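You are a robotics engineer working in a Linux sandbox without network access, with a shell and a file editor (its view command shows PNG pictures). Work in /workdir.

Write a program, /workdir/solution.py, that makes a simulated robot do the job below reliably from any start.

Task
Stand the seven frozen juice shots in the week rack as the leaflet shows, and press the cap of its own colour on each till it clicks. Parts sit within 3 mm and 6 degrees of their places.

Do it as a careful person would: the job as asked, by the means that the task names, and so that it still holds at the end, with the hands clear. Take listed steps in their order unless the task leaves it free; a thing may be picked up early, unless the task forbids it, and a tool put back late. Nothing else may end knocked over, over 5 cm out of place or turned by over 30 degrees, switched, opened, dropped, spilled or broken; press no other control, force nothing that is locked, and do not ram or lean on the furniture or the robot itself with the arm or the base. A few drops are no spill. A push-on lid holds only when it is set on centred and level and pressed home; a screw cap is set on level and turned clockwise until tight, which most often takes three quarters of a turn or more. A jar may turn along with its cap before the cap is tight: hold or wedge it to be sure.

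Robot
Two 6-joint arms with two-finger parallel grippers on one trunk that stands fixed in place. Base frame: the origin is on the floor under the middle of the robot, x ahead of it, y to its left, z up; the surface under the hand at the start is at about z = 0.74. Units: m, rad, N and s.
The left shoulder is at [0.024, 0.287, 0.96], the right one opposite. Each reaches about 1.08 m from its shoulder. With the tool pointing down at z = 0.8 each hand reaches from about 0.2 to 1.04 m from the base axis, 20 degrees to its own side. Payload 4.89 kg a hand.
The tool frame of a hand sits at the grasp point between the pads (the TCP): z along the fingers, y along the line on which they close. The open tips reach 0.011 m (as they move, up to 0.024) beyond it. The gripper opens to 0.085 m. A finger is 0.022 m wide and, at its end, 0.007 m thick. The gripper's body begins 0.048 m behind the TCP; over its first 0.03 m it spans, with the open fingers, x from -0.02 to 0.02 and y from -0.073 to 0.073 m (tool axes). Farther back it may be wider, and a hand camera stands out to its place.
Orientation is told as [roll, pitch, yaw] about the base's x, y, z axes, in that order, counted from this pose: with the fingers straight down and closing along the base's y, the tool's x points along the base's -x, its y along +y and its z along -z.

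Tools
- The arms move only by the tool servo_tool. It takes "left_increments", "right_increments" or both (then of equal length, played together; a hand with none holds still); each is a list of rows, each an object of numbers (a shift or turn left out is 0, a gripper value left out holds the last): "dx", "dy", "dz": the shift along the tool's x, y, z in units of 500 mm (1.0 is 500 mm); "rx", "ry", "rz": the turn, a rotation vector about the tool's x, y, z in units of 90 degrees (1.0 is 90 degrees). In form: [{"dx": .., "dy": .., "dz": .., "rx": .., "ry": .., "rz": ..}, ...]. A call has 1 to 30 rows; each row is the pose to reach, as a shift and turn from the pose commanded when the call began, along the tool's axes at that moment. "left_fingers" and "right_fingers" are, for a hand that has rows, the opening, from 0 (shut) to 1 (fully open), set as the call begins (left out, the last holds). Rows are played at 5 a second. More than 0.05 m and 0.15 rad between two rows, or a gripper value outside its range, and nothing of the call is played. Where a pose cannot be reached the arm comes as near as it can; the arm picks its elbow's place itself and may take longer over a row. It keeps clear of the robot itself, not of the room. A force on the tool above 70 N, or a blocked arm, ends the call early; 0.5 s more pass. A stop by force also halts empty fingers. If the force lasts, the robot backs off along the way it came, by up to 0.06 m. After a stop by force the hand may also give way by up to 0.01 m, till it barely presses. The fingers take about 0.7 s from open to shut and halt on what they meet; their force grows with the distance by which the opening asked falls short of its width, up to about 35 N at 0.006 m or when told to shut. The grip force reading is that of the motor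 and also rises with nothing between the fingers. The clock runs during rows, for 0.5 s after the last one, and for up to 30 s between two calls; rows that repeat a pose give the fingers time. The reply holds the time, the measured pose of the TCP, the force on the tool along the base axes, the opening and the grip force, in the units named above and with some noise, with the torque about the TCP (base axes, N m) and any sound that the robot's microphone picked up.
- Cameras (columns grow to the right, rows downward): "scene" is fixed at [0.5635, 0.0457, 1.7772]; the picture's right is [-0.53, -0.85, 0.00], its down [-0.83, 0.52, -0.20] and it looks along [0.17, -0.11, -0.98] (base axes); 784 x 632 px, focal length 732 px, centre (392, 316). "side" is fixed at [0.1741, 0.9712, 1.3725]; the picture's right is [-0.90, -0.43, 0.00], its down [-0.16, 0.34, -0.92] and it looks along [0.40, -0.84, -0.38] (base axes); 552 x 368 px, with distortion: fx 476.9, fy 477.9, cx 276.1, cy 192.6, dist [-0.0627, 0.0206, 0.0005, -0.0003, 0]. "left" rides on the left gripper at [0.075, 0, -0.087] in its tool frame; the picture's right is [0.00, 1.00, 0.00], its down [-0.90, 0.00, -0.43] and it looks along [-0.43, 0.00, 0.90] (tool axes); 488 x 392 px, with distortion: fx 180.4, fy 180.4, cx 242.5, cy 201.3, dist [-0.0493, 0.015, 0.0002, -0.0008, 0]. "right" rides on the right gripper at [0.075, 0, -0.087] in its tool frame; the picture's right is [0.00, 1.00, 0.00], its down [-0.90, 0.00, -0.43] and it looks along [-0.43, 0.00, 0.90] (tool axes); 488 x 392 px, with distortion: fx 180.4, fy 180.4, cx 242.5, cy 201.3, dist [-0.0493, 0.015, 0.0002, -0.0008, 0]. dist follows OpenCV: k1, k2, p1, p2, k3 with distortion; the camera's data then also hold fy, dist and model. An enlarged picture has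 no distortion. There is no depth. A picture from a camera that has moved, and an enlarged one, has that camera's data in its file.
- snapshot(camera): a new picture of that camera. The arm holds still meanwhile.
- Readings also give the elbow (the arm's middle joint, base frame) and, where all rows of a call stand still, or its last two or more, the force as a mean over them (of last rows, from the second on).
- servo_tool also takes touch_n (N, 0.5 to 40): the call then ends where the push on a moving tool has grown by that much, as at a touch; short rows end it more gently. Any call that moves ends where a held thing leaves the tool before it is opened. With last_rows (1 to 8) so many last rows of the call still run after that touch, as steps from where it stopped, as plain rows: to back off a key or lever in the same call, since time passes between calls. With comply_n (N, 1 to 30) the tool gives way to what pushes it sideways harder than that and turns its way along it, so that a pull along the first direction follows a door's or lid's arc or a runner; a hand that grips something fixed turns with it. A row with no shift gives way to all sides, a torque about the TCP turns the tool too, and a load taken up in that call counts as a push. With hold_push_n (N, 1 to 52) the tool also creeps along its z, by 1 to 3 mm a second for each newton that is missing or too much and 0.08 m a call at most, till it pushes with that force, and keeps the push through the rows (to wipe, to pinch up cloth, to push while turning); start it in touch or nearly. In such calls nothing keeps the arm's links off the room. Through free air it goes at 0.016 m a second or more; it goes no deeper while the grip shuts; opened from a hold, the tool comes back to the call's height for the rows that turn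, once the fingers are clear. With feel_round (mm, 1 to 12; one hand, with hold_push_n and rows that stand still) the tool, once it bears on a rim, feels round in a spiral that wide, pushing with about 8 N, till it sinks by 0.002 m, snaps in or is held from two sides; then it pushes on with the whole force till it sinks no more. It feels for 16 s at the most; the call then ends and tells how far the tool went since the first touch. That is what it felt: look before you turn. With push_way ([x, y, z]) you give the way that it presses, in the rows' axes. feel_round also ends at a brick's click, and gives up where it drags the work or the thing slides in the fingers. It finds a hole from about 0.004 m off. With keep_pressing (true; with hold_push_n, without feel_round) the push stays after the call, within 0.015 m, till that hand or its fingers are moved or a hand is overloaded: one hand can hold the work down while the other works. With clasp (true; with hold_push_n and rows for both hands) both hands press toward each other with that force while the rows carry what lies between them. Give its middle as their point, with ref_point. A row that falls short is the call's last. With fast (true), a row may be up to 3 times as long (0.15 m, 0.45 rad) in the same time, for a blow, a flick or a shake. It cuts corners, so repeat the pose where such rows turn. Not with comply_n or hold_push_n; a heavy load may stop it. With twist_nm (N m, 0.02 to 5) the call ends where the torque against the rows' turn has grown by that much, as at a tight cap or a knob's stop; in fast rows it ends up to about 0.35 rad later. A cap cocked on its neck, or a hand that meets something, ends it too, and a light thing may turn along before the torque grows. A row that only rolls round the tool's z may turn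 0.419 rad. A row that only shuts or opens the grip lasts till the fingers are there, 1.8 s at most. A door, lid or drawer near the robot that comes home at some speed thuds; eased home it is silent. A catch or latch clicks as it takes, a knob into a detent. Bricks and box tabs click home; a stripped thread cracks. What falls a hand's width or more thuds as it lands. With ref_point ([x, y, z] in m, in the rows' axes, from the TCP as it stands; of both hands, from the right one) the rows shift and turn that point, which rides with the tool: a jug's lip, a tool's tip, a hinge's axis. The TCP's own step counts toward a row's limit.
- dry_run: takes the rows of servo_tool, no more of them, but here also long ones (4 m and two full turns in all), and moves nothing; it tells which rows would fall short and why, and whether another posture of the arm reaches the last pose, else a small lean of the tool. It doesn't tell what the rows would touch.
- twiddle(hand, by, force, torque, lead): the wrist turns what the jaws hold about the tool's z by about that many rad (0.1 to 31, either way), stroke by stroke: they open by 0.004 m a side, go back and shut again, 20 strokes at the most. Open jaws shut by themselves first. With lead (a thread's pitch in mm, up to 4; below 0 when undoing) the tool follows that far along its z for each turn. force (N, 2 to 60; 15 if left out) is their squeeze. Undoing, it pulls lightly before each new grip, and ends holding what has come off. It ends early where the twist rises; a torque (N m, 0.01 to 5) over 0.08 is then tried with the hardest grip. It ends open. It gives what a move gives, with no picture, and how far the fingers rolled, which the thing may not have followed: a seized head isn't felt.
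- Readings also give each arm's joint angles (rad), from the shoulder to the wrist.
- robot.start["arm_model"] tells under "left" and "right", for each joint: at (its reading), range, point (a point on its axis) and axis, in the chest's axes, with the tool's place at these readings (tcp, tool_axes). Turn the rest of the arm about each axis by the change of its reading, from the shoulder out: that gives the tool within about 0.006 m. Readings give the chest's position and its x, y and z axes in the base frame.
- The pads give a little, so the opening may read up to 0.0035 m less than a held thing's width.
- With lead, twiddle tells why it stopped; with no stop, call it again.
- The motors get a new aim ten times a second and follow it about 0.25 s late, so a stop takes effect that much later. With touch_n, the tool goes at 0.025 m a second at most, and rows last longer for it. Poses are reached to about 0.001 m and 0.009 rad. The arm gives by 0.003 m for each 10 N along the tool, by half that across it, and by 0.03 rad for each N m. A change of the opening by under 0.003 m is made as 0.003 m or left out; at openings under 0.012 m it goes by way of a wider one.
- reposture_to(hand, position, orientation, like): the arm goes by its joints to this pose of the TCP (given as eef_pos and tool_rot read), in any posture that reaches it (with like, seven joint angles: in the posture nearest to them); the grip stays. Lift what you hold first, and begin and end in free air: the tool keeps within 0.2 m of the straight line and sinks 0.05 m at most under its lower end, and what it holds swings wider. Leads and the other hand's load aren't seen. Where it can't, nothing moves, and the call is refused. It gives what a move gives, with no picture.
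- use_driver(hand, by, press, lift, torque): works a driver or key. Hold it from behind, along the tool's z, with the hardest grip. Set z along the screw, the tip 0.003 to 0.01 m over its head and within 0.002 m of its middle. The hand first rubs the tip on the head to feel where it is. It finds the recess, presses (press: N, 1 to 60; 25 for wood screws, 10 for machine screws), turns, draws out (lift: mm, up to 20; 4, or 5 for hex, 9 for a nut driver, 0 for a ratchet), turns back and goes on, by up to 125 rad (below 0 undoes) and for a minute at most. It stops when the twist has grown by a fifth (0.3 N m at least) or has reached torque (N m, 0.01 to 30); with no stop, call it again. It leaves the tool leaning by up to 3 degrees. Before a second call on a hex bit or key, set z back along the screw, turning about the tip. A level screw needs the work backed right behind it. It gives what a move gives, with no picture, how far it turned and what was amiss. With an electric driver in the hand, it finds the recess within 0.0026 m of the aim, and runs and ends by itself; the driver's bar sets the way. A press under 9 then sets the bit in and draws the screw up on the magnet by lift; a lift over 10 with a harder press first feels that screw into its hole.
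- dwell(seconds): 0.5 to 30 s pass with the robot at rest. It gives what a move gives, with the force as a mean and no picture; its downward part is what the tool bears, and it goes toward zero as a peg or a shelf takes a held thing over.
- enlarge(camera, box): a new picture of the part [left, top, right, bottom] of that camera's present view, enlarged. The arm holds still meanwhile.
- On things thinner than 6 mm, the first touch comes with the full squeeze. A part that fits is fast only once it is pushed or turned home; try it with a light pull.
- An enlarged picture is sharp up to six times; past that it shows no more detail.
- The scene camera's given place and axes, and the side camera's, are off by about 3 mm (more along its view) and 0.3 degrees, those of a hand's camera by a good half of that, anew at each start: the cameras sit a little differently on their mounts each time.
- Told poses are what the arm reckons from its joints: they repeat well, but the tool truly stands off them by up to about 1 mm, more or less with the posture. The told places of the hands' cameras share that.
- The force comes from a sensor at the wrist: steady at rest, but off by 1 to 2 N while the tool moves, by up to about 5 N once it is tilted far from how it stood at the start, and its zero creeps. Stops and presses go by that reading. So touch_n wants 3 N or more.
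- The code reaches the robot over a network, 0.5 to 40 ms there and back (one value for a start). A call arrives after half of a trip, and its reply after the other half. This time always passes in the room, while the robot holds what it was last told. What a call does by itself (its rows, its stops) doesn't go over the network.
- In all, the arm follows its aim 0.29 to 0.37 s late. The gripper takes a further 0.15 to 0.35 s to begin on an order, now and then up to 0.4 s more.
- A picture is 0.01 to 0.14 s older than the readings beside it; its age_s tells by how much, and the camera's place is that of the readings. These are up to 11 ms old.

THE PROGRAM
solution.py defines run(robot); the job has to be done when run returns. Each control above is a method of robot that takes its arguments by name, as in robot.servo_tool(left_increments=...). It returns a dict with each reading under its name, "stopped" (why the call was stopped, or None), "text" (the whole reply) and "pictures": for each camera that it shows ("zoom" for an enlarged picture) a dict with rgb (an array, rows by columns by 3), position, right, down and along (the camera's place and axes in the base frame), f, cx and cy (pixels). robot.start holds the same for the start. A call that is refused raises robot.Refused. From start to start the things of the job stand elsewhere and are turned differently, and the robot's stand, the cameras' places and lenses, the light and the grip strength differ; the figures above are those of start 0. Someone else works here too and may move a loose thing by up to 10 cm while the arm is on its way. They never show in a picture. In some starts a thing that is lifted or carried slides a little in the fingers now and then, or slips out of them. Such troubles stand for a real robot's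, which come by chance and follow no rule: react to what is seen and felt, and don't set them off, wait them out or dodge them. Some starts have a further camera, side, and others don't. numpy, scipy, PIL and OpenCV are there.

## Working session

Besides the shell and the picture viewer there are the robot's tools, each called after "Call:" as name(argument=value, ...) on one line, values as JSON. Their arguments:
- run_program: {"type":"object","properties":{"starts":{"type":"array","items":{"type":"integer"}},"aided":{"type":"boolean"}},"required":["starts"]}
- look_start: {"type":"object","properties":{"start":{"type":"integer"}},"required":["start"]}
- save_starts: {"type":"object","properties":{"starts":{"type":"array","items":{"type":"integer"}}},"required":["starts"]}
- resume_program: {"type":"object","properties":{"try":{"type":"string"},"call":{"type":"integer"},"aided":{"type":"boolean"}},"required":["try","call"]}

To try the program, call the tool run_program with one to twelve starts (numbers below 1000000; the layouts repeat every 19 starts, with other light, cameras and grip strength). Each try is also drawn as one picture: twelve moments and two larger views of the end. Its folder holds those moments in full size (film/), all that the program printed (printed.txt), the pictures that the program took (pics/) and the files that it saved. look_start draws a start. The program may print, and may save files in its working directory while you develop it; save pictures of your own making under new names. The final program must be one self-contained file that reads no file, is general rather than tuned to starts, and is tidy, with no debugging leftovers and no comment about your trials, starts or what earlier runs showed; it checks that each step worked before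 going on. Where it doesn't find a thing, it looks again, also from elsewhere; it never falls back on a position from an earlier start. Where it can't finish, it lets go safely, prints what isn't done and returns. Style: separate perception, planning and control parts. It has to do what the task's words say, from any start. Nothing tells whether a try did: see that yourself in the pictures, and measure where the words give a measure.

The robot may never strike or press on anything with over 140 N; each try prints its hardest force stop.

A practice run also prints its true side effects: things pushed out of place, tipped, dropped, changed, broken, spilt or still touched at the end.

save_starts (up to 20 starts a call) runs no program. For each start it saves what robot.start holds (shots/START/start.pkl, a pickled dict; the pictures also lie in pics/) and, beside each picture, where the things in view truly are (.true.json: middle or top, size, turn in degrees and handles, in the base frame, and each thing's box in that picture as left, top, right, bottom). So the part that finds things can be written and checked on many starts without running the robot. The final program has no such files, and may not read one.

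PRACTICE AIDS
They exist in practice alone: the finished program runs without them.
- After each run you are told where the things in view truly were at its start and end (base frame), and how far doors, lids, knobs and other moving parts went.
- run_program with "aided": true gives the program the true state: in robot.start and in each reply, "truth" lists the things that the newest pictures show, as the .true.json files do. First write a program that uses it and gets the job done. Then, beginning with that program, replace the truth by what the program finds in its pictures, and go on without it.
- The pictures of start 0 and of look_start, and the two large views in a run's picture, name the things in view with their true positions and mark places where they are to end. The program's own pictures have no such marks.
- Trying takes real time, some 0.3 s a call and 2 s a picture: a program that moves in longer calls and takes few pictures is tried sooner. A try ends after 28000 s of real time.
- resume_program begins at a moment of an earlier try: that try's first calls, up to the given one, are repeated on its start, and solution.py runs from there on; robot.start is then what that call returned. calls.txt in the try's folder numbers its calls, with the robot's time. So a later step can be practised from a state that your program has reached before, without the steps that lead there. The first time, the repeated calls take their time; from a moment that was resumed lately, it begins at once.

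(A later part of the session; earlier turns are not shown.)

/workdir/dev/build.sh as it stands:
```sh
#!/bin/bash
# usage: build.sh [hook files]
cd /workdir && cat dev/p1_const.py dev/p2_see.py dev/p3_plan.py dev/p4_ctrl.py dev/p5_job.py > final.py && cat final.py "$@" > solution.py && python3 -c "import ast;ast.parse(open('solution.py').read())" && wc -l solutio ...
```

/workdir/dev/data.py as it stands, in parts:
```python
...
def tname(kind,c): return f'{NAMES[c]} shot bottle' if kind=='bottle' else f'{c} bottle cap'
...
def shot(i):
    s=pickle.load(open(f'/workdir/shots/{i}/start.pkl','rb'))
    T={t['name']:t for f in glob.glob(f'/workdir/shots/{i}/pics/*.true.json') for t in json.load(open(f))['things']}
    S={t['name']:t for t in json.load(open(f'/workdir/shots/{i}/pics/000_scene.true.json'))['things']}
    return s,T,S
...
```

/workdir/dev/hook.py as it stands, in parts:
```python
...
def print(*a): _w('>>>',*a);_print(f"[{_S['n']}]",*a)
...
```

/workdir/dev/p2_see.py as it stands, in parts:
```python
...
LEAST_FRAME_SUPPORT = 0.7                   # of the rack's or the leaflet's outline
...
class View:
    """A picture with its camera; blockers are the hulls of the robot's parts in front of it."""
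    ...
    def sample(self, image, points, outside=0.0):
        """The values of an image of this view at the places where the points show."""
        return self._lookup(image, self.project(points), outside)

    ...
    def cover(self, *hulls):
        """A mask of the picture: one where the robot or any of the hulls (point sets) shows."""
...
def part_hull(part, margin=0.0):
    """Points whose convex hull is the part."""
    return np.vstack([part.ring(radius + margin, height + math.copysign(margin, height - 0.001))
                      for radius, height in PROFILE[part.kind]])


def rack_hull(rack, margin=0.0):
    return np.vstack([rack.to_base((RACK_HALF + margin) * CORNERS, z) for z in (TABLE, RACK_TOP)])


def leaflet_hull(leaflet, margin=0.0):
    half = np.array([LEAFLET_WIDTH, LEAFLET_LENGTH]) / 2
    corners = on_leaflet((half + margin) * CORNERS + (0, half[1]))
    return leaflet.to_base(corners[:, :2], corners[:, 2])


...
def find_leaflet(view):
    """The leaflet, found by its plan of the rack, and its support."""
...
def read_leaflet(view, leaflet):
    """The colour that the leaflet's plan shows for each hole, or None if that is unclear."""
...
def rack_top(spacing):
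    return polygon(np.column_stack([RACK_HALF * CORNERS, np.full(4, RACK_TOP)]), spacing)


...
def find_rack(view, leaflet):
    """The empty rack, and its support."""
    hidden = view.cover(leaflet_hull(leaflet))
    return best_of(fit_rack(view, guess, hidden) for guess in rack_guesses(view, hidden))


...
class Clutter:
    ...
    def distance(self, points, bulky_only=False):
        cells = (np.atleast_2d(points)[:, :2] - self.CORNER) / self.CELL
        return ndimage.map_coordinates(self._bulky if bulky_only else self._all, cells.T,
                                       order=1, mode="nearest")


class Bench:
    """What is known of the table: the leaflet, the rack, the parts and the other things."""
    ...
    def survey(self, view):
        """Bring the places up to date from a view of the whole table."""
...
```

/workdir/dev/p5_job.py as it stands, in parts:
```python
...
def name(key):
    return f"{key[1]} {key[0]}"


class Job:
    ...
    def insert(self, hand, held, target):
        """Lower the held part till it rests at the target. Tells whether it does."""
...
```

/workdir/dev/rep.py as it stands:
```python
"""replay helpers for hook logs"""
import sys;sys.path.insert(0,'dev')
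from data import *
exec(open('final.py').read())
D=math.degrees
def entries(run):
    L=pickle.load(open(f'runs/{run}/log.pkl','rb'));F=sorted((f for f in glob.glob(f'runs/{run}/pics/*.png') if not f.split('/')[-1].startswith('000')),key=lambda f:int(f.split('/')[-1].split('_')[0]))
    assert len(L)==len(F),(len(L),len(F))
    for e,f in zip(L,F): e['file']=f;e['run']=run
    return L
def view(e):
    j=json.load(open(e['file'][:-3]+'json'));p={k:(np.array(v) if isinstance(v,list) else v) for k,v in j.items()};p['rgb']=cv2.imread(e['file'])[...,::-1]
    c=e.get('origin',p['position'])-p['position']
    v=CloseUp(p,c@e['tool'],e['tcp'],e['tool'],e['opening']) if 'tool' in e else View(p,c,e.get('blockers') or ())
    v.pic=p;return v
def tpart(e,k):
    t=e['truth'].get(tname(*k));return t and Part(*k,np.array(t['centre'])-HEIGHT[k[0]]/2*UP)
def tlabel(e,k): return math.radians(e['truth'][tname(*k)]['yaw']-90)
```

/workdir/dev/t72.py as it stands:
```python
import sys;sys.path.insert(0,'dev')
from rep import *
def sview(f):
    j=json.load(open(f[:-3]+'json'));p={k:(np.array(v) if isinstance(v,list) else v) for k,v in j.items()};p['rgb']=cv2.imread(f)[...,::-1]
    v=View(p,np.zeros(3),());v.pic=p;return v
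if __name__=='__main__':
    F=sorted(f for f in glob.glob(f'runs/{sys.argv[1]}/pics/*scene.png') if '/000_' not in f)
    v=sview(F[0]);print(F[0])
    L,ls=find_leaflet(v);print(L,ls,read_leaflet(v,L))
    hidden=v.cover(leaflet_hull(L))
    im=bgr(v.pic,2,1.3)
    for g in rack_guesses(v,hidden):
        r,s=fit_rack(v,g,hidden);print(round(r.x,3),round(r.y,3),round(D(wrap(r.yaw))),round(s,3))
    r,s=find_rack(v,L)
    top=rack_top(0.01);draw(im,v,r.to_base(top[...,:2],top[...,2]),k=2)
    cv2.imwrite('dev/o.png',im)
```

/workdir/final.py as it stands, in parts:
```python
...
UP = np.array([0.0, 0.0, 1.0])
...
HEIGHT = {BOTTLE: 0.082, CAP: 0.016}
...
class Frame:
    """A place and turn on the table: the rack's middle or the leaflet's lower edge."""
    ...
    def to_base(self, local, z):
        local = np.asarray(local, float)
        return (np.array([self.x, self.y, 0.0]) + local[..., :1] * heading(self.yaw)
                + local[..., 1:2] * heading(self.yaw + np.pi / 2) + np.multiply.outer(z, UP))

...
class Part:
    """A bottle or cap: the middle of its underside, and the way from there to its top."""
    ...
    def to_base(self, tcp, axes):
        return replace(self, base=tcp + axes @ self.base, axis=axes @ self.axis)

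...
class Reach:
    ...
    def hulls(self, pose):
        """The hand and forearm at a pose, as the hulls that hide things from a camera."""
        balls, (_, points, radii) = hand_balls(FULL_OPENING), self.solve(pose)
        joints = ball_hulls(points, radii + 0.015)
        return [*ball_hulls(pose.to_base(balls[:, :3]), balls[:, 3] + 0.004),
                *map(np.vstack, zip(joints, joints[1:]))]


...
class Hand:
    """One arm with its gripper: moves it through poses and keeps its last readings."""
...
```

Call:
save_starts(starts=[1060,1061,1062,1063,1064,1065,1066,1067,1068,1069,1070,1071,1072,1073,1074,1075,1076,1077,1078,1079])

```text
shots/1060: start.pkl, pics/000_scene.true.json, pics/000_right.true.json, pics/000_left.true.json, pics/000_side.true.json
shots/1061: start.pkl, pics/000_scene.true.json, pics/000_right.true.json, pics/000_left.true.json, pics/000_side.true.json
shots/1062: start.pkl, pics/000_scene.true.json, pics/000_right.true.json, pics/000_left.true.json, pics/000_side.true.json
shots/1063: start.pkl, pics/000_scene.true.json, pics/000_right.true.json, pics/000_left.true.json, pics/000_side.true.json
shots/1064: start.pkl, pics/000_scene.true.json, pics/000_right.true.json, pics/000_left.true.json, pics/000_side.true.json
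shots/1065: start.pkl, pics/000_scene.true.json, pics/000_right.true.json, pics/000_left.true.json, pics/000_side.true.json
shots/1066: start.pkl, pics/000_scene.true.json, pics/000_right.true.json, pics/000_left.true.json, pics/000_side.true.json
shots/1067: start.pkl, pics/000_scene.true.json, pics/000_right.true.json, pics/000_left.true.json, pics/000_side.true.json
shots/1068: start.pkl, pics/000_scene.true.json, pics/000_right.true.json, pics/000_left.true.json, pics/000_side.true.json
shots/1069: start.pkl, pics/000_scene.true.json, pics/000_right.true.json, pics/000_left.true.json, pics/000_side.true.json
shots/1070: start.pkl, pics/000_scene.true.json, pics/000_right.true.json, pics/000_left.true.json, pics/000_side.true.json
shots/1071: start.pkl, pics/000_scene.true.json, pics/000_right.true.json, pics/000_left.true.json, pics/000_side.true.json
shots/1072: start.pkl, pics/000_scene.true.json, pics/000_right.true.json, pics/000_left.true.json, pics/000_side.true.json
shots/1073: start.pkl, pics/000_scene.true.json, pics/000_right.true.json, pics/000_left.true.json, pics/000_side.true.json
shots/1074: start.pkl, pics/000_scene.true.json, pics/000_right.true.json, pics/000_left.true.json, pics/000_side.true.json
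shots/1075: start.pkl, pics/000_scene.true.json, pics/000_right.true.json, pics/000_left.true.json, pics/000_side.true.json
shots/1076: start.pkl, pics/000_scene.true.json, pics/000_right.true.json, pics/000_left.true.json, pics/000_side.true.json
shots/1077: start.pkl, pics/000_scene.true.json, pics/000_right.true.json, pics/000_left.true.json, pics/000_side.true.json
shots/1078: start.pkl, pics/000_scene.true.json, pics/000_right.true.json, pics/000_left.true.json, pics/000_side.true.json
shots/1079: start.pkl, pics/000_scene.true.json, pics/000_right.true.json, pics/000_left.true.json, pics/000_side.true.json
```

Call:
save_starts(starts=[1080,1081,1082,1083,1084,1085,1086,1087,1088,1089,1090,1091,1092,1093,1094,1095,1096,1097,1098,1099])

```text
shots/1080: start.pkl, pics/000_scene.true.json, pics/000_right.true.json, pics/000_left.true.json, pics/000_side.true.json
shots/1081: start.pkl, pics/000_scene.true.json, pics/000_right.true.json, pics/000_left.true.json, pics/000_side.true.json
shots/1082: start.pkl, pics/000_scene.true.json, pics/000_right.true.json, pics/000_left.true.json, pics/000_side.true.json
shots/1083: start.pkl, pics/000_scene.true.json, pics/000_right.true.json, pics/000_left.true.json, pics/000_side.true.json
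shots/1084: start.pkl, pics/000_scene.true.json, pics/000_right.true.json, pics/000_left.true.json, pics/000_side.true.json
shots/1085: start.pkl, pics/000_scene.true.json, pics/000_right.true.json, pics/000_left.true.json, pics/000_side.true.json
shots/1086: start.pkl, pics/000_scene.true.json, pics/000_right.true.json, pics/000_left.true.json, pics/000_side.true.json
shots/1087: start.pkl, pics/000_scene.true.json, pics/000_right.true.json, pics/000_left.true.json, pics/000_side.true.json
shots/1088: start.pkl, pics/000_scene.true.json, pics/000_right.true.json, pics/000_left.true.json, pics/000_side.true.json
shots/1089: start.pkl, pics/000_scene.true.json, pics/000_right.true.json, pics/000_left.true.json, pics/000_side.true.json
shots/1090: start.pkl, pics/000_scene.true.json, pics/000_right.true.json, pics/000_left.true.json, pics/000_side.true.json
shots/1091: start.pkl, pics/000_scene.true.json, pics/000_right.true.json, pics/000_left.true.json, pics/000_side.true.json
shots/1092: start.pkl, pics/000_scene.true.json, pics/000_right.true.json, pics/000_left.true.json, pics/000_side.true.json
shots/1093: start.pkl, pics/000_scene.true.json, pics/000_right.true.json, pics/000_left.true.json, pics/000_side.true.json
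shots/1094: start.pkl, pics/000_scene.true.json, pics/000_right.true.json, pics/000_left.true.json, pics/000_side.true.json
shots/1095: start.pkl, pics/000_scene.true.json, pics/000_right.true.json, pics/000_left.true.json, pics/000_side.true.json
shots/1096: start.pkl, pics/000_scene.true.json, pics/000_right.true.json, pics/000_left.true.json, pics/000_side.true.json
shots/1097: start.pkl, pics/000_scene.true.json, pics/000_right.true.json, pics/000_left.true.json, pics/000_side.true.json
shots/1098: start.pkl, pics/000_scene.true.json, pics/000_right.true.json, pics/000_left.true.json, pics/000_side.true.json
shots/1099: start.pkl, pics/000_scene.true.json, pics/000_right.true.json, pics/000_left.true.json, pics/000_side.true.json
```

Call:
save_starts(starts=[1100,1101,1102,1103,1104,1105,1106,1107,1108,1109,1110,1111,1112,1113,1114,1115,1116,1117,1118,1119])

```text
shots/1100: start.pkl, pics/000_scene.true.json, pics/000_right.true.json, pics/000_left.true.json, pics/000_side.true.json
shots/1101: start.pkl, pics/000_scene.true.json, pics/000_right.true.json, pics/000_left.true.json, pics/000_side.true.json
shots/1102: start.pkl, pics/000_scene.true.json, pics/000_right.true.json, pics/000_left.true.json, pics/000_side.true.json
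shots/1103: start.pkl, pics/000_scene.true.json, pics/000_right.true.json, pics/000_left.true.json, pics/000_side.true.json
shots/1104: start.pkl, pics/000_scene.true.json, pics/000_right.true.json, pics/000_left.true.json, pics/000_side.true.json
shots/1105: start.pkl, pics/000_scene.true.json, pics/000_right.true.json, pics/000_left.true.json, pics/000_side.true.json
shots/1106: start.pkl, pics/000_scene.true.json, pics/000_right.true.json, pics/000_left.true.json, pics/000_side.true.json
shots/1107: start.pkl, pics/000_scene.true.json, pics/000_right.true.json, pics/000_left.true.json, pics/000_side.true.json
shots/1108: start.pkl, pics/000_scene.true.json, pics/000_right.true.json, pics/000_left.true.json, pics/000_side.true.json
shots/1109: start.pkl, pics/000_scene.true.json, pics/000_right.true.json, pics/000_left.true.json, pics/000_side.true.json
shots/1110: start.pkl, pics/000_scene.true.json, pics/000_right.true.json, pics/000_left.true.json, pics/000_side.true.json
shots/1111: start.pkl, pics/000_scene.true.json, pics/000_right.true.json, pics/000_left.true.json, pics/000_side.true.json
shots/1112: start.pkl, pics/000_scene.true.json, pics/000_right.true.json, pics/000_left.true.json, pics/000_side.true.json
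shots/1113: start.pkl, pics/000_scene.true.json, pics/000_right.true.json, pics/000_left.true.json, pics/000_side.true.json
shots/1114: start.pkl, pics/000_scene.true.json, pics/000_right.true.json, pics/000_left.true.json, pics/000_side.true.json
shots/1115: start.pkl, pics/000_scene.true.json, pics/000_right.true.json, pics/000_left.true.json, pics/000_side.true.json
shots/1116: start.pkl, pics/000_scene.true.json, pics/000_right.true.json, pics/000_left.true.json, pics/000_side.true.json
shots/1117: start.pkl, pics/000_scene.true.json, pics/000_right.true.json, pics/000_left.true.json, pics/000_side.true.json
shots/1118: start.pkl, pics/000_scene.true.json, pics/000_right.true.json, pics/000_left.true.json, pics/000_side.true.json
shots/1119: start.pkl, pics/000_scene.true.json, pics/000_right.true.json, pics/000_left.true.json, pics/000_side.true.json
```

Call:
save_starts(starts=[1120,1121,1122,1123,1124,1125,1126,1127,1128,1129,1130,1131,1132,1133,1134,1135,1136,1137,1138,1139])

```text
shots/1120: start.pkl, pics/000_scene.true.json, pics/000_right.true.json, pics/000_left.true.json, pics/000_side.true.json
shots/1121: start.pkl, pics/000_scene.true.json, pics/000_right.true.json, pics/000_left.true.json, pics/000_side.true.json
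shots/1122: start.pkl, pics/000_scene.true.json, pics/000_right.true.json, pics/000_left.true.json, pics/000_side.true.json
shots/1123: start.pkl, pics/000_scene.true.json, pics/000_right.true.json, pics/000_left.true.json, pics/000_side.true.json
shots/1124: start.pkl, pics/000_scene.true.json, pics/000_right.true.json, pics/000_left.true.json, pics/000_side.true.json
shots/1125: start.pkl, pics/000_scene.true.json, pics/000_right.true.json, pics/000_left.true.json, pics/000_side.true.json
shots/1126: start.pkl, pics/000_scene.true.json, pics/000_right.true.json, pics/000_left.true.json, pics/000_side.true.json
shots/1127: start.pkl, pics/000_scene.true.json, pics/000_right.true.json, pics/000_left.true.json, pics/000_side.true.json
shots/1128: start.pkl, pics/000_scene.true.json, pics/000_right.true.json, pics/000_left.true.json, pics/000_side.true.json
shots/1129: start.pkl, pics/000_scene.true.json, pics/000_right.true.json, pics/000_left.true.json, pics/000_side.true.json
shots/1130: start.pkl, pics/000_scene.true.json, pics/000_right.true.json, pics/000_left.true.json, pics/000_side.true.json
shots/1131: start.pkl, pics/000_scene.true.json, pics/000_right.true.json, pics/000_left.true.json, pics/000_side.true.json
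shots/1132: start.pkl, pics/000_scene.true.json, pics/000_right.true.json, pics/000_left.true.json, pics/000_side.true.json
shots/1133: start.pkl, pics/000_scene.true.json, pics/000_right.true.json, pics/000_left.true.json, pics/000_side.true.json
shots/1134: start.pkl, pics/000_scene.true.json, pics/000_right.true.json, pics/000_left.true.json, pics/000_side.true.json
shots/1135: start.pkl, pics/000_scene.true.json, pics/000_right.true.json, pics/000_left.true.json, pics/000_side.true.json
shots/1136: start.pkl, pics/000_scene.true.json, pics/000_right.true.json, pics/000_left.true.json, pics/000_side.true.json
shots/1137: start.pkl, pics/000_scene.true.json, pics/000_right.true.json, pics/000_left.true.json, pics/000_side.true.json
shots/1138: start.pkl, pics/000_scene.true.json, pics/000_right.true.json, pics/000_left.true.json, pics/000_side.true.json
shots/1139: start.pkl, pics/000_scene.true.json, pics/000_right.true.json, pics/000_left.true.json, pics/000_side.true.json
```

Call:
save_starts(starts=[1140,1141,1142,1143,1144,1145,1146,1147,1148,1149,1150,1151,1152,1153,1154,1155,1156,1157,1158,1159])

```text
shots/1140: start.pkl, pics/000_scene.true.json, pics/000_right.true.json, pics/000_left.true.json, pics/000_side.true.json
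shots/1141: start.pkl, pics/000_scene.true.json, pics/000_right.true.json, pics/000_left.true.json, pics/000_side.true.json
shots/1142: start.pkl, pics/000_scene.true.json, pics/000_right.true.json, pics/000_left.true.json, pics/000_side.true.json
shots/1143: start.pkl, pics/000_scene.true.json, pics/000_right.true.json, pics/000_left.true.json, pics/000_side.true.json
shots/1144: start.pkl, pics/000_scene.true.json, pics/000_right.true.json, pics/000_left.true.json, pics/000_side.true.json
shots/1145: start.pkl, pics/000_scene.true.json, pics/000_right.true.json, pics/000_left.true.json, pics/000_side.true.json
shots/1146: start.pkl, pics/000_scene.true.json, pics/000_right.true.json, pics/000_left.true.json, pics/000_side.true.json
shots/1147: start.pkl, pics/000_scene.true.json, pics/000_right.true.json, pics/000_left.true.json, pics/000_side.true.json
shots/1148: start.pkl, pics/000_scene.true.json, pics/000_right.true.json, pics/000_left.true.json, pics/000_side.true.json
shots/1149: start.pkl, pics/000_scene.true.json, pics/000_right.true.json, pics/000_left.true.json, pics/000_side.true.json
shots/1150: start.pkl, pics/000_scene.true.json, pics/000_right.true.json, pics/000_left.true.json, pics/000_side.true.json
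shots/1151: start.pkl, pics/000_scene.true.json, pics/000_right.true.json, pics/000_left.true.json, pics/000_side.true.json
shots/1152: start.pkl, pics/000_scene.true.json, pics/000_right.true.json, pics/000_left.true.json, pics/000_side.true.json
shots/1153: start.pkl, pics/000_scene.true.json, pics/000_right.true.json, pics/000_left.true.json, pics/000_side.true.json
shots/1154: start.pkl, pics/000_scene.true.json, pics/000_right.true.json, pics/000_left.true.json, pics/000_side.true.json
shots/1155: start.pkl, pics/000_scene.true.json, pics/000_right.true.json, pics/000_left.true.json, pics/000_side.true.json
shots/1156: start.pkl, pics/000_scene.true.json, pics/000_right.true.json, pics/000_left.true.json, pics/000_side.true.json
shots/1157: start.pkl, pics/000_scene.true.json, pics/000_right.true.json, pics/000_left.true.json, pics/000_side.true.json
shots/1158: start.pkl, pics/000_scene.true.json, pics/000_right.true.json, pics/000_left.true.json, pics/000_side.true.json
shots/1159: start.pkl, pics/000_scene.true.json, pics/000_right.true.json, pics/000_left.true.json, pics/000_side.true.json
```

```bash
cd /workdir && cat > dev/t78.py <<'E'
"""rack, leaflet and parts from the start pictures (arms not parked)"""
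import sys;sys.path.insert(0,'dev')
from t72 import *
class R_: pass
out=[];np_=0;nb=0
for n in [n for n in sorted(int(d.split('/')[1]) for d in glob.glob('shots/*')) if n>=1000][int(sys.argv[1])::2]:
    s,T,S=shot(n);r=R_();r.start=s;H=[Hand(r,k) for k in('left','right')]
    v=View(s['pictures']['scene'],np.zeros(3),[h for k in H for h in k.reach.hulls(k.pose)])
    t=T['week rack'];TR=Frame(*t['centre'][:2],math.radians(t['yaw']))
    L,ls=find_leaflet(v);col=read_leaflet(v,L);rk,rs=find_rack(v,L)
    top=rack_top(0.01).mean(1);sh=1-v.sample(v.cover(leaflet_hull(L)),TR.to_base(top[:,:2],top[:,2]),outside=1.0).mean()
    err=1000*distance(rack_hull(rk),rack_hull(TR)).max() if rk else -1
    ok=bool(col) and min(ls,rs)>LEAST_FRAME_SUPPORT
    out.append((n,ls,rs,err,sh,col==list(NAMES),ok))
    if not(ok and err<25 and col==list(NAMES)): print(n,'ACCEPTED WRONG' if ok else 'rejected',round(ls,2),round(rs,2),round(err),'shown',round(sh,2),col==list(NAMES),flush=True);continue
    B=Bench(L,rk,col);B.survey(v);cov=v.cover();o=[];hid=0
    for k in B.keys:
        t=T.get(tname(*k))
        if not t: hid+=1;continue
        tp=Part(*k,np.array(t['centre'])-HEIGHT[k[0]]/2*UP)
        if v.sample(cov,part_hull(tp,0.004),outside=1.0).max()>0: hid+=1;continue
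        np_+=1
        if k not in B.loose: o.append('MISSING '+name(k))
        elif distance(B.loose[k].middle,tp.middle)>0.02: o.append('WRONG '+name(k))
    nb+=len(o)
    if o: print(n,'hidden',hid,o,flush=True)
o=np.array(out,float);g=o[o[:,6]>0];print(len(o),'accepted',len(g),'leaflet',np.percentile(g[:,1],(0,10,50)).round(2),'rack',np.percentile(g[:,2],(0,10,50)).round(2),'err',np.percentile(g[:,3],(50,100)).round(),'parts',np_,'bad',nb)
E
python3 dev/t78.py 0 > dev/o0.txt 2>&1 & python3 dev/t78.py 1 > dev/o1.txt 2>&1; wait; cat dev/o0.txt dev/o1.txt
```

```text
Still running in the background as job /tmp/bash_jobs.1000/eed42c86227c (pid 12431).
```

```bash
cd /workdir && cat dev/o0.txt dev/o1.txt
```

```text
1006 hidden 0 ['WRONG white bottle']
1118 hidden 2 ['MISSING white bottle']
1134 hidden 1 ['WRONG white bottle']
80 accepted 80 leaflet [0.85 0.87 0.88] rack [0.8  0.83 0.85] err [ 5. 12.] parts 946 bad 3
80 accepted 80 leaflet [0.77 0.87 0.88] rack [0.82 0.83 0.85] err [ 5. 15.] parts 924 bad 0
```

```bash
cd /workdir && dev/build.sh dev/hook.py
```

```text
2202 solution.py
```

Call:
run_program(starts=[621,1006,1118,1134], aided=true)

```text
start 621: the program ran to its end; ended at 704 s after 349 calls; force stops 0; side effects: none; picture: runs/037_start621/film.png
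truly, at the start (base frame, m): week rack middle [0.788, -0.029, 0.755], turned -83.0 degrees; ginger shot bottle middle [0.596, 0.074, 0.781], turned 29.0 degrees; kale shot bottle middle [0.656, -0.053, 0.781], turned 53.0 degrees; beet shot bottle middle [0.88, 0.234, 0.781], turned -172.0 degrees; carrot shot bottle middle [0.49, 0.04, 0.781], turned -128.0 degrees; coconut shot bottle middle [0.574, -0.085, 0.781], turned -106.0 degrees; berry shot bottle middle [0.598, 0.19, 0.781], turned 104.0 degrees; melon shot bottle middle [0.659, 0.147, 0.781], turned -76.0 degrees; yellow bottle cap middle [0.932, -0.291, 0.748], turned -175.0 degrees; green bottle cap middle [0.672, 0.021, 0.748], turned -88.0 degrees; purple bottle cap middle [0.834, -0.365, 0.748], turned -2.0 degrees; orange bottle cap middle [0.614, -0.163, 0.748], turned -178.0 degrees; white bottle cap middle [0.589, -0.27, 0.748], turned -34.0 degrees; red bottle cap middle [0.799, -0.25, 0.748], turned -37.0 degrees; pink bottle cap middle [0.753, -0.379, 0.748], turned 106.0 degrees; hopper middle [0.665, 0.44, 0.766], turned -90.0 degrees
truly, at the end (base frame, m): week rack middle [0.788, -0.029, 0.755], turned -83.0 degrees; ginger shot bottle middle [0.811, 0.064, 0.789], turned -83.0 degrees; kale shot bottle middle [0.82, 0.005, 0.789], turned -83.0 degrees; beet shot bottle middle [0.825, -0.054, 0.789], turned -83.0 degrees; carrot shot bottle middle [0.832, -0.115, 0.789], turned -83.0 degrees; coconut shot bottle middle [0.757, 0.028, 0.789], turned -84.0 degrees; berry shot bottle middle [0.765, -0.032, 0.789], turned -83.0 degrees; melon shot bottle middle [0.771, -0.092, 0.789], turned -82.0 degrees; yellow bottle cap middle [0.811, 0.064, 0.825], turned -175.0 degrees; green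 bottle cap middle [0.82, 0.005, 0.825], turned -88.0 degrees; purple bottle cap middle [0.825, -0.054, 0.825], turned -2.0 degrees; orange bottle cap middle [0.832, -0.115, 0.825], turned -168.0 degrees; white bottle cap middle [0.757, 0.028, 0.825], turned -34.0 degrees; red bottle cap middle [0.765, -0.032, 0.825], turned -36.0 degrees; pink bottle cap middle [0.771, -0.092, 0.825], turned 145.0 degrees; hopper middle [0.665, 0.44, 0.766], turned -90.0 degrees
[349] All seven shots stand in the rack with their caps on.
[349] final 1.0/0/36 0.9/0/36 1.5/0/36 1.9/0/36 0.4/-1/36 0.8/0/36 0.7/1/36

start 1006: the program ran to its end; ended at 782 s after 379 calls; force stops 0; side effects: none; picture: runs/037_start1006/film.png
truly, at the start (base frame, m): week rack middle [0.783, -0.02, 0.755], turned -93.0 degrees; ginger shot bottle middle [0.45, 0.055, 0.781], turned -12.0 degrees; kale shot bottle middle [0.617, -0.25, 0.781], turned 17.0 degrees; beet shot bottle middle [0.937, 0.244, 0.781], turned 104.0 degrees; carrot shot bottle middle [0.689, 0.275, 0.781], turned -96.0 degrees; coconut shot bottle middle [0.576, 0.159, 0.781], turned 89.0 degrees; berry shot bottle middle [0.797, 0.201, 0.781], turned 165.0 degrees; melon shot bottle middle [0.587, 0.29, 0.781], turned 126.0 degrees; yellow bottle cap middle [0.726, -0.354, 0.748], turned -141.0 degrees; green bottle cap middle [0.688, -0.202, 0.748], turned 38.0 degrees; purple bottle cap middle [0.612, 0.045, 0.748], turned 19.0 degrees; orange bottle cap middle [0.501, -0.017, 0.748], turned -175.0 degrees; white bottle cap middle [0.501, -0.216, 0.748], turned 0.0 degrees; red bottle cap middle [0.665, -0.073, 0.748], turned 167.0 degrees; pink bottle cap middle [0.763, -0.246, 0.748],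 turned -77.0 degrees; pulp cup middle [0.74, 0.368, 0.793], turned -90.0 degrees
truly, at the end (base frame, m): week rack middle [0.783, -0.02, 0.755], turned -93.0 degrees; ginger shot bottle middle [0.822, 0.067, 0.789], turned -92.0 degrees; kale shot bottle middle [0.82, 0.009, 0.789], turned -93.0 degrees; beet shot bottle middle [0.815, -0.051, 0.789], turned -93.0 degrees; carrot shot bottle middle [0.813, -0.111, 0.789], turned -97.0 degrees; coconut shot bottle middle [0.762, 0.042, 0.789], turned -93.0 degrees; berry shot bottle middle [0.759, -0.018, 0.789], turned -95.0 degrees; melon shot bottle middle [0.755, -0.078, 0.789], turned -94.0 degrees; yellow bottle cap middle [0.822, 0.067, 0.825], turned -126.0 degrees; green bottle cap middle [0.82, 0.009, 0.825], turned 38.0 degrees; purple bottle cap middle [0.815, -0.051, 0.825], turned 19.0 degrees; orange bottle cap middle [0.813, -0.111, 0.825], turned -176.0 degrees; white bottle cap middle [0.762, 0.042, 0.825], turned 3.0 degrees; red bottle cap middle [0.759, -0.018, 0.825], turned 167.0 degrees; pink bottle cap middle [0.755, -0.078, 0.825], turned -78.0 degrees; hopper middle [0.615, 0.44, 0.766], turned -90.0 degrees
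[309] white cap: it slipped out of the fingers
[379] All seven shots stand in the rack with their caps on.
[379] final 1.2/1/36 1.0/0/36 1.6/0/36 0.7/-4/36 0.8/0/36 0.7/-2/36 1.1/-1/36

start 1118: the program ran to its end; ended at 779 s after 381 calls; force stops 0; side effects: none; picture: runs/037_start1118/film.png
truly, at the start (base frame, m): week rack middle [0.832, -0.016, 0.755], turned -92.0 degrees; ginger shot bottle middle [0.638, 0.039, 0.781], turned 73.0 degrees; kale shot bottle middle [0.49, 0.187, 0.781], turned 101.0 degrees; beet shot bottle middle [0.777, 0.145, 0.781], turned 94.0 degrees; carrot shot bottle middle [0.557, 0.035, 0.781], turned -26.0 degrees; coconut shot bottle middle [0.846, 0.207, 0.781], turned 105.0 degrees; berry shot bottle middle [0.947, 0.247, 0.781], turned -49.0 degrees; melon shot bottle middle [0.631, 0.182, 0.781], turned 158.0 degrees; yellow bottle cap middle [0.857, -0.183, 0.748], turned 29.0 degrees; green bottle cap middle [0.68, -0.23, 0.748], turned 48.0 degrees; purple bottle cap middle [0.599, -0.329, 0.748], turned 28.0 degrees; orange bottle cap middle [0.665, -0.134, 0.748], turned -159.0 degrees; white bottle cap middle [0.611, -0.213, 0.748], turned 13.0 degrees; red bottle cap middle [0.733, -0.085, 0.748], turned -89.0 degrees; pink bottle cap middle [0.783, -0.188, 0.748], turned -160.0 degrees; pulp cup middle [0.79, 0.368, 0.793], turned -90.0 degrees
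truly, at the end (base frame, m): week rack middle [0.833, -0.016, 0.755], turned -92.0 degrees; ginger shot bottle middle [0.87, 0.074, 0.789], turned -91.0 degrees; kale shot bottle middle [0.87, 0.013, 0.789], turned -93.0 degrees; beet shot bottle middle [0.866, -0.046, 0.789], turned -93.0 degrees; carrot shot bottle middle [0.865, -0.106, 0.789], turned -93.0 degrees; coconut shot bottle middle [0.811, 0.046, 0.789], turned -92.0 degrees; berry shot bottle middle [0.808, -0.014, 0.789], turned -92.0 degrees; melon shot bottle middle [0.807, -0.074, 0.789], turned -93.0 degrees; yellow bottle cap middle [0.87, 0.074, 0.825], turned 14.0 degrees; green bottle cap middle [0.87, 0.013, 0.825], turned 48.0 degrees; purple bottle cap middle [0.866, -0.046, 0.825], turned 28.0 degrees; orange bottle cap middle [0.865, -0.106, 0.825], turned -159.0 degrees; white bottle cap middle [0.811, 0.046, 0.825], turned 15.0 degrees; red bottle cap middle [0.808, -0.014, 0.825], turned -79.0 degrees; pink bottle cap middle [0.807, -0.074, 0.825], turned -169.0 degrees; hopper middle [0.665, 0.44, 0.766], turned -90.0 degrees
[233] TURN white bottle 4 err(1.5 0.6 0.0) lab 3
[317] TURN white cap -4 err(-0.4 0.5 0.0) lab -110
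[381] All seven shots stand in the rack with their caps on.
[381] final 1.7/1/36 1.0/-1/36 1.5/-1/36 1.2/-1/36 1.2/0/36 1.5/0/36 1.1/-1/36

start 1134: the program ran to its end; ended at 690 s after 348 calls; force stops 0; side effects: none; picture: runs/037_start1134/film.png
truly, at the start (base frame, m): week rack middle [0.788, -0.029, 0.755], turned -83.0 degrees; ginger shot bottle middle [0.596, 0.074, 0.781], turned 29.0 degrees; kale shot bottle middle [0.656, -0.053, 0.781], turned 53.0 degrees; beet shot bottle middle [0.88, 0.234, 0.781], turned -172.0 degrees; carrot shot bottle middle [0.49, 0.04, 0.781], turned -128.0 degrees; coconut shot bottle middle [0.574, -0.085, 0.781], turned -106.0 degrees; berry shot bottle middle [0.598, 0.19, 0.781], turned 104.0 degrees; melon shot bottle middle [0.659, 0.147, 0.781], turned -76.0 degrees; yellow bottle cap middle [0.932, -0.291, 0.748], turned -175.0 degrees; green bottle cap middle [0.672, 0.021, 0.748], turned -88.0 degrees; purple bottle cap middle [0.834, -0.365, 0.748], turned -2.0 degrees; orange bottle cap middle [0.614, -0.163, 0.748], turned -178.0 degrees; white bottle cap middle [0.589, -0.27, 0.748], turned -34.0 degrees; red bottle cap middle [0.799, -0.25, 0.748], turned -37.0 degrees; pink bottle cap middle [0.753, -0.379, 0.748], turned 106.0 degrees; hopper middle [0.665, 0.44, 0.766], turned -90.0 degrees
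truly, at the end (base frame, m): week rack middle [0.788, -0.029, 0.755], turned -83.0 degrees; ginger shot bottle middle [0.812, 0.063, 0.789], turned -83.0 degrees; kale shot bottle middle [0.82, 0.006, 0.789], turned -83.0 degrees; beet shot bottle middle [0.826, -0.055, 0.789], turned -82.0 degrees; carrot shot bottle middle [0.833, -0.114, 0.789], turned -83.0 degrees; coconut shot bottle middle [0.757, 0.027, 0.789], turned -83.0 degrees; berry shot bottle middle [0.765, -0.031, 0.789], turned -83.0 degrees; melon shot bottle middle [0.771, -0.091, 0.789], turned -83.0 degrees; yellow bottle cap middle [0.812, 0.063, 0.825], turned -175.0 degrees; green bottle cap middle [0.82, 0.005, 0.825], turned -88.0 degrees; purple bottle cap middle [0.826, -0.055, 0.825], turned -2.0 degrees; orange bottle cap middle [0.833, -0.114, 0.825], turned 180.0 degrees; white bottle cap middle [0.757, 0.027, 0.825], turned -34.0 degrees; red bottle cap middle [0.765, -0.031, 0.825], turned -36.0 degrees; pink bottle cap middle [0.771, -0.091, 0.825], turned 141.0 degrees; hopper middle [0.665, 0.44, 0.766], turned -90.0 degrees
[186] orange cap: it is not where it should be
[348] All seven shots stand in the rack with their caps on.
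[348] final 1.6/0/36 1.3/0/36 0.6/1/36 0.7/0/36 0.6/0/36 1.2/0/36 0.7/0/36
```

```bash
cd /workdir && for n in 1006 1118 1134; do echo == $n; grep -c "white bottle" runs/037_start$n/trace.txt; grep "survey.*white bottle" runs/037_start$n/trace.txt | cut -c1-120 | head -3; grep -A7 "\] white bottle t=" runs/037_start$n/trace.txt | cut -c1-150 | head -9; done; dev/build.sh && cmp solution.py final.py && cp solution.py dev/final_038.py && grep -c "DEV HOOK" solution.py
```

```text
== 1006
12
[9]   survey OFF white bottleerr(-4.0 -7.0 0.0)
[36]   survey OFF white bottleerr(-4.0 -7.0 0.0)
[58]   survey OFF white bottleerr(-4.0 -7.0 0.0)
[221] white bottle t=407
[223]   recognise white bottle 0.02 standing 0.50 lying 0.28 err(-1.0 -0.6 0.0) lab -22 doubt 90
[226]   confirm 0.006 standing 0.54 d(-1.9 1.1 0.0) err(-2.9 0.5 0.0) lab -0 doubt 2
[226]  hop right tilt 0>0 yaw 165>-16 cost 0.5 seat True
[229]   confirm 0.012 standing 0.48 d(3.0 -1.5 0.0) err(0.1 -1.0 0.0) lab 0 doubt 1
[232]   confirm 0.005 standing 0.59 d(0.4 0.4 0.0) err(0.5 -0.6 0.0) lab -0 doubt 1
[237]   held held 0.61 rack 0.76 hole 0.86 err(0.0 -0.3 0.6) lab 0 seat err(-0.2 0.6) REL(-0.2 0.9)
[241]   insert True miss (0.1 -0.1 -0.1)
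== 1118
3
[213] white bottle t=390
[216]   recognise white bottle 0.02 standing 0.50 lying 0.32 err(-0.6 0.6 0.0) lab -29 doubt 90
[218]   confirm 0.006 standing 0.49 d(0.8 2.3 0.0) err(0.2 2.8 0.0) lab -0 doubt 2
[218]  hop left tilt 0>0 yaw -150>13 cost 0.6 seat True
[220]   confirm 0.012 standing 0.50 d(0.2 0.0 0.0) err(0.4 2.8 0.0) lab 1 doubt 1
[222]   confirm 0.005 standing 0.57 d(0.2 0.2 0.0) err(0.6 3.0 0.0) lab 1 doubt 1
[227]   held held 0.63 rack 0.74 hole 0.87 err(0.3 0.7 -0.3) lab 1 seat err(1.1 0.8) REL(0.7 0.2)
[229]   insert True miss (0.0 0.1 0.2)
== 1134
2
[212] white bottle t=377
[214]   recognise white bottle 0.02 standing 0.49 lying 0.34 err(0.6 -0.6 0.0) lab -0 doubt 2
[214]  hop left tilt 0>0 yaw -30>-7 cost 0.0 seat True
[216]   confirm 0.012 standing 0.48 d(0.0 0.8 0.0) err(0.6 0.1 0.0) lab -0 doubt 0
[219]   confirm 0.005 standing 0.57 d(0.2 -0.6 0.0) err(0.7 -0.4 0.0) lab -1 doubt 1
[223]   held held 0.66 rack 0.75 hole 0.87 err(-0.1 -0.1 0.2) lab -1 seat err(0.1 0.6) REL(0.2 0.7)
[226]   insert True miss (-0.3 0.3 -0.4)
[230]   confirm 0.005 standing 0.55 d(1.3 -0.2 0.0) err(1.3 0.1 0.0) lab 2 doubt 3
2111 solution.py
0
```

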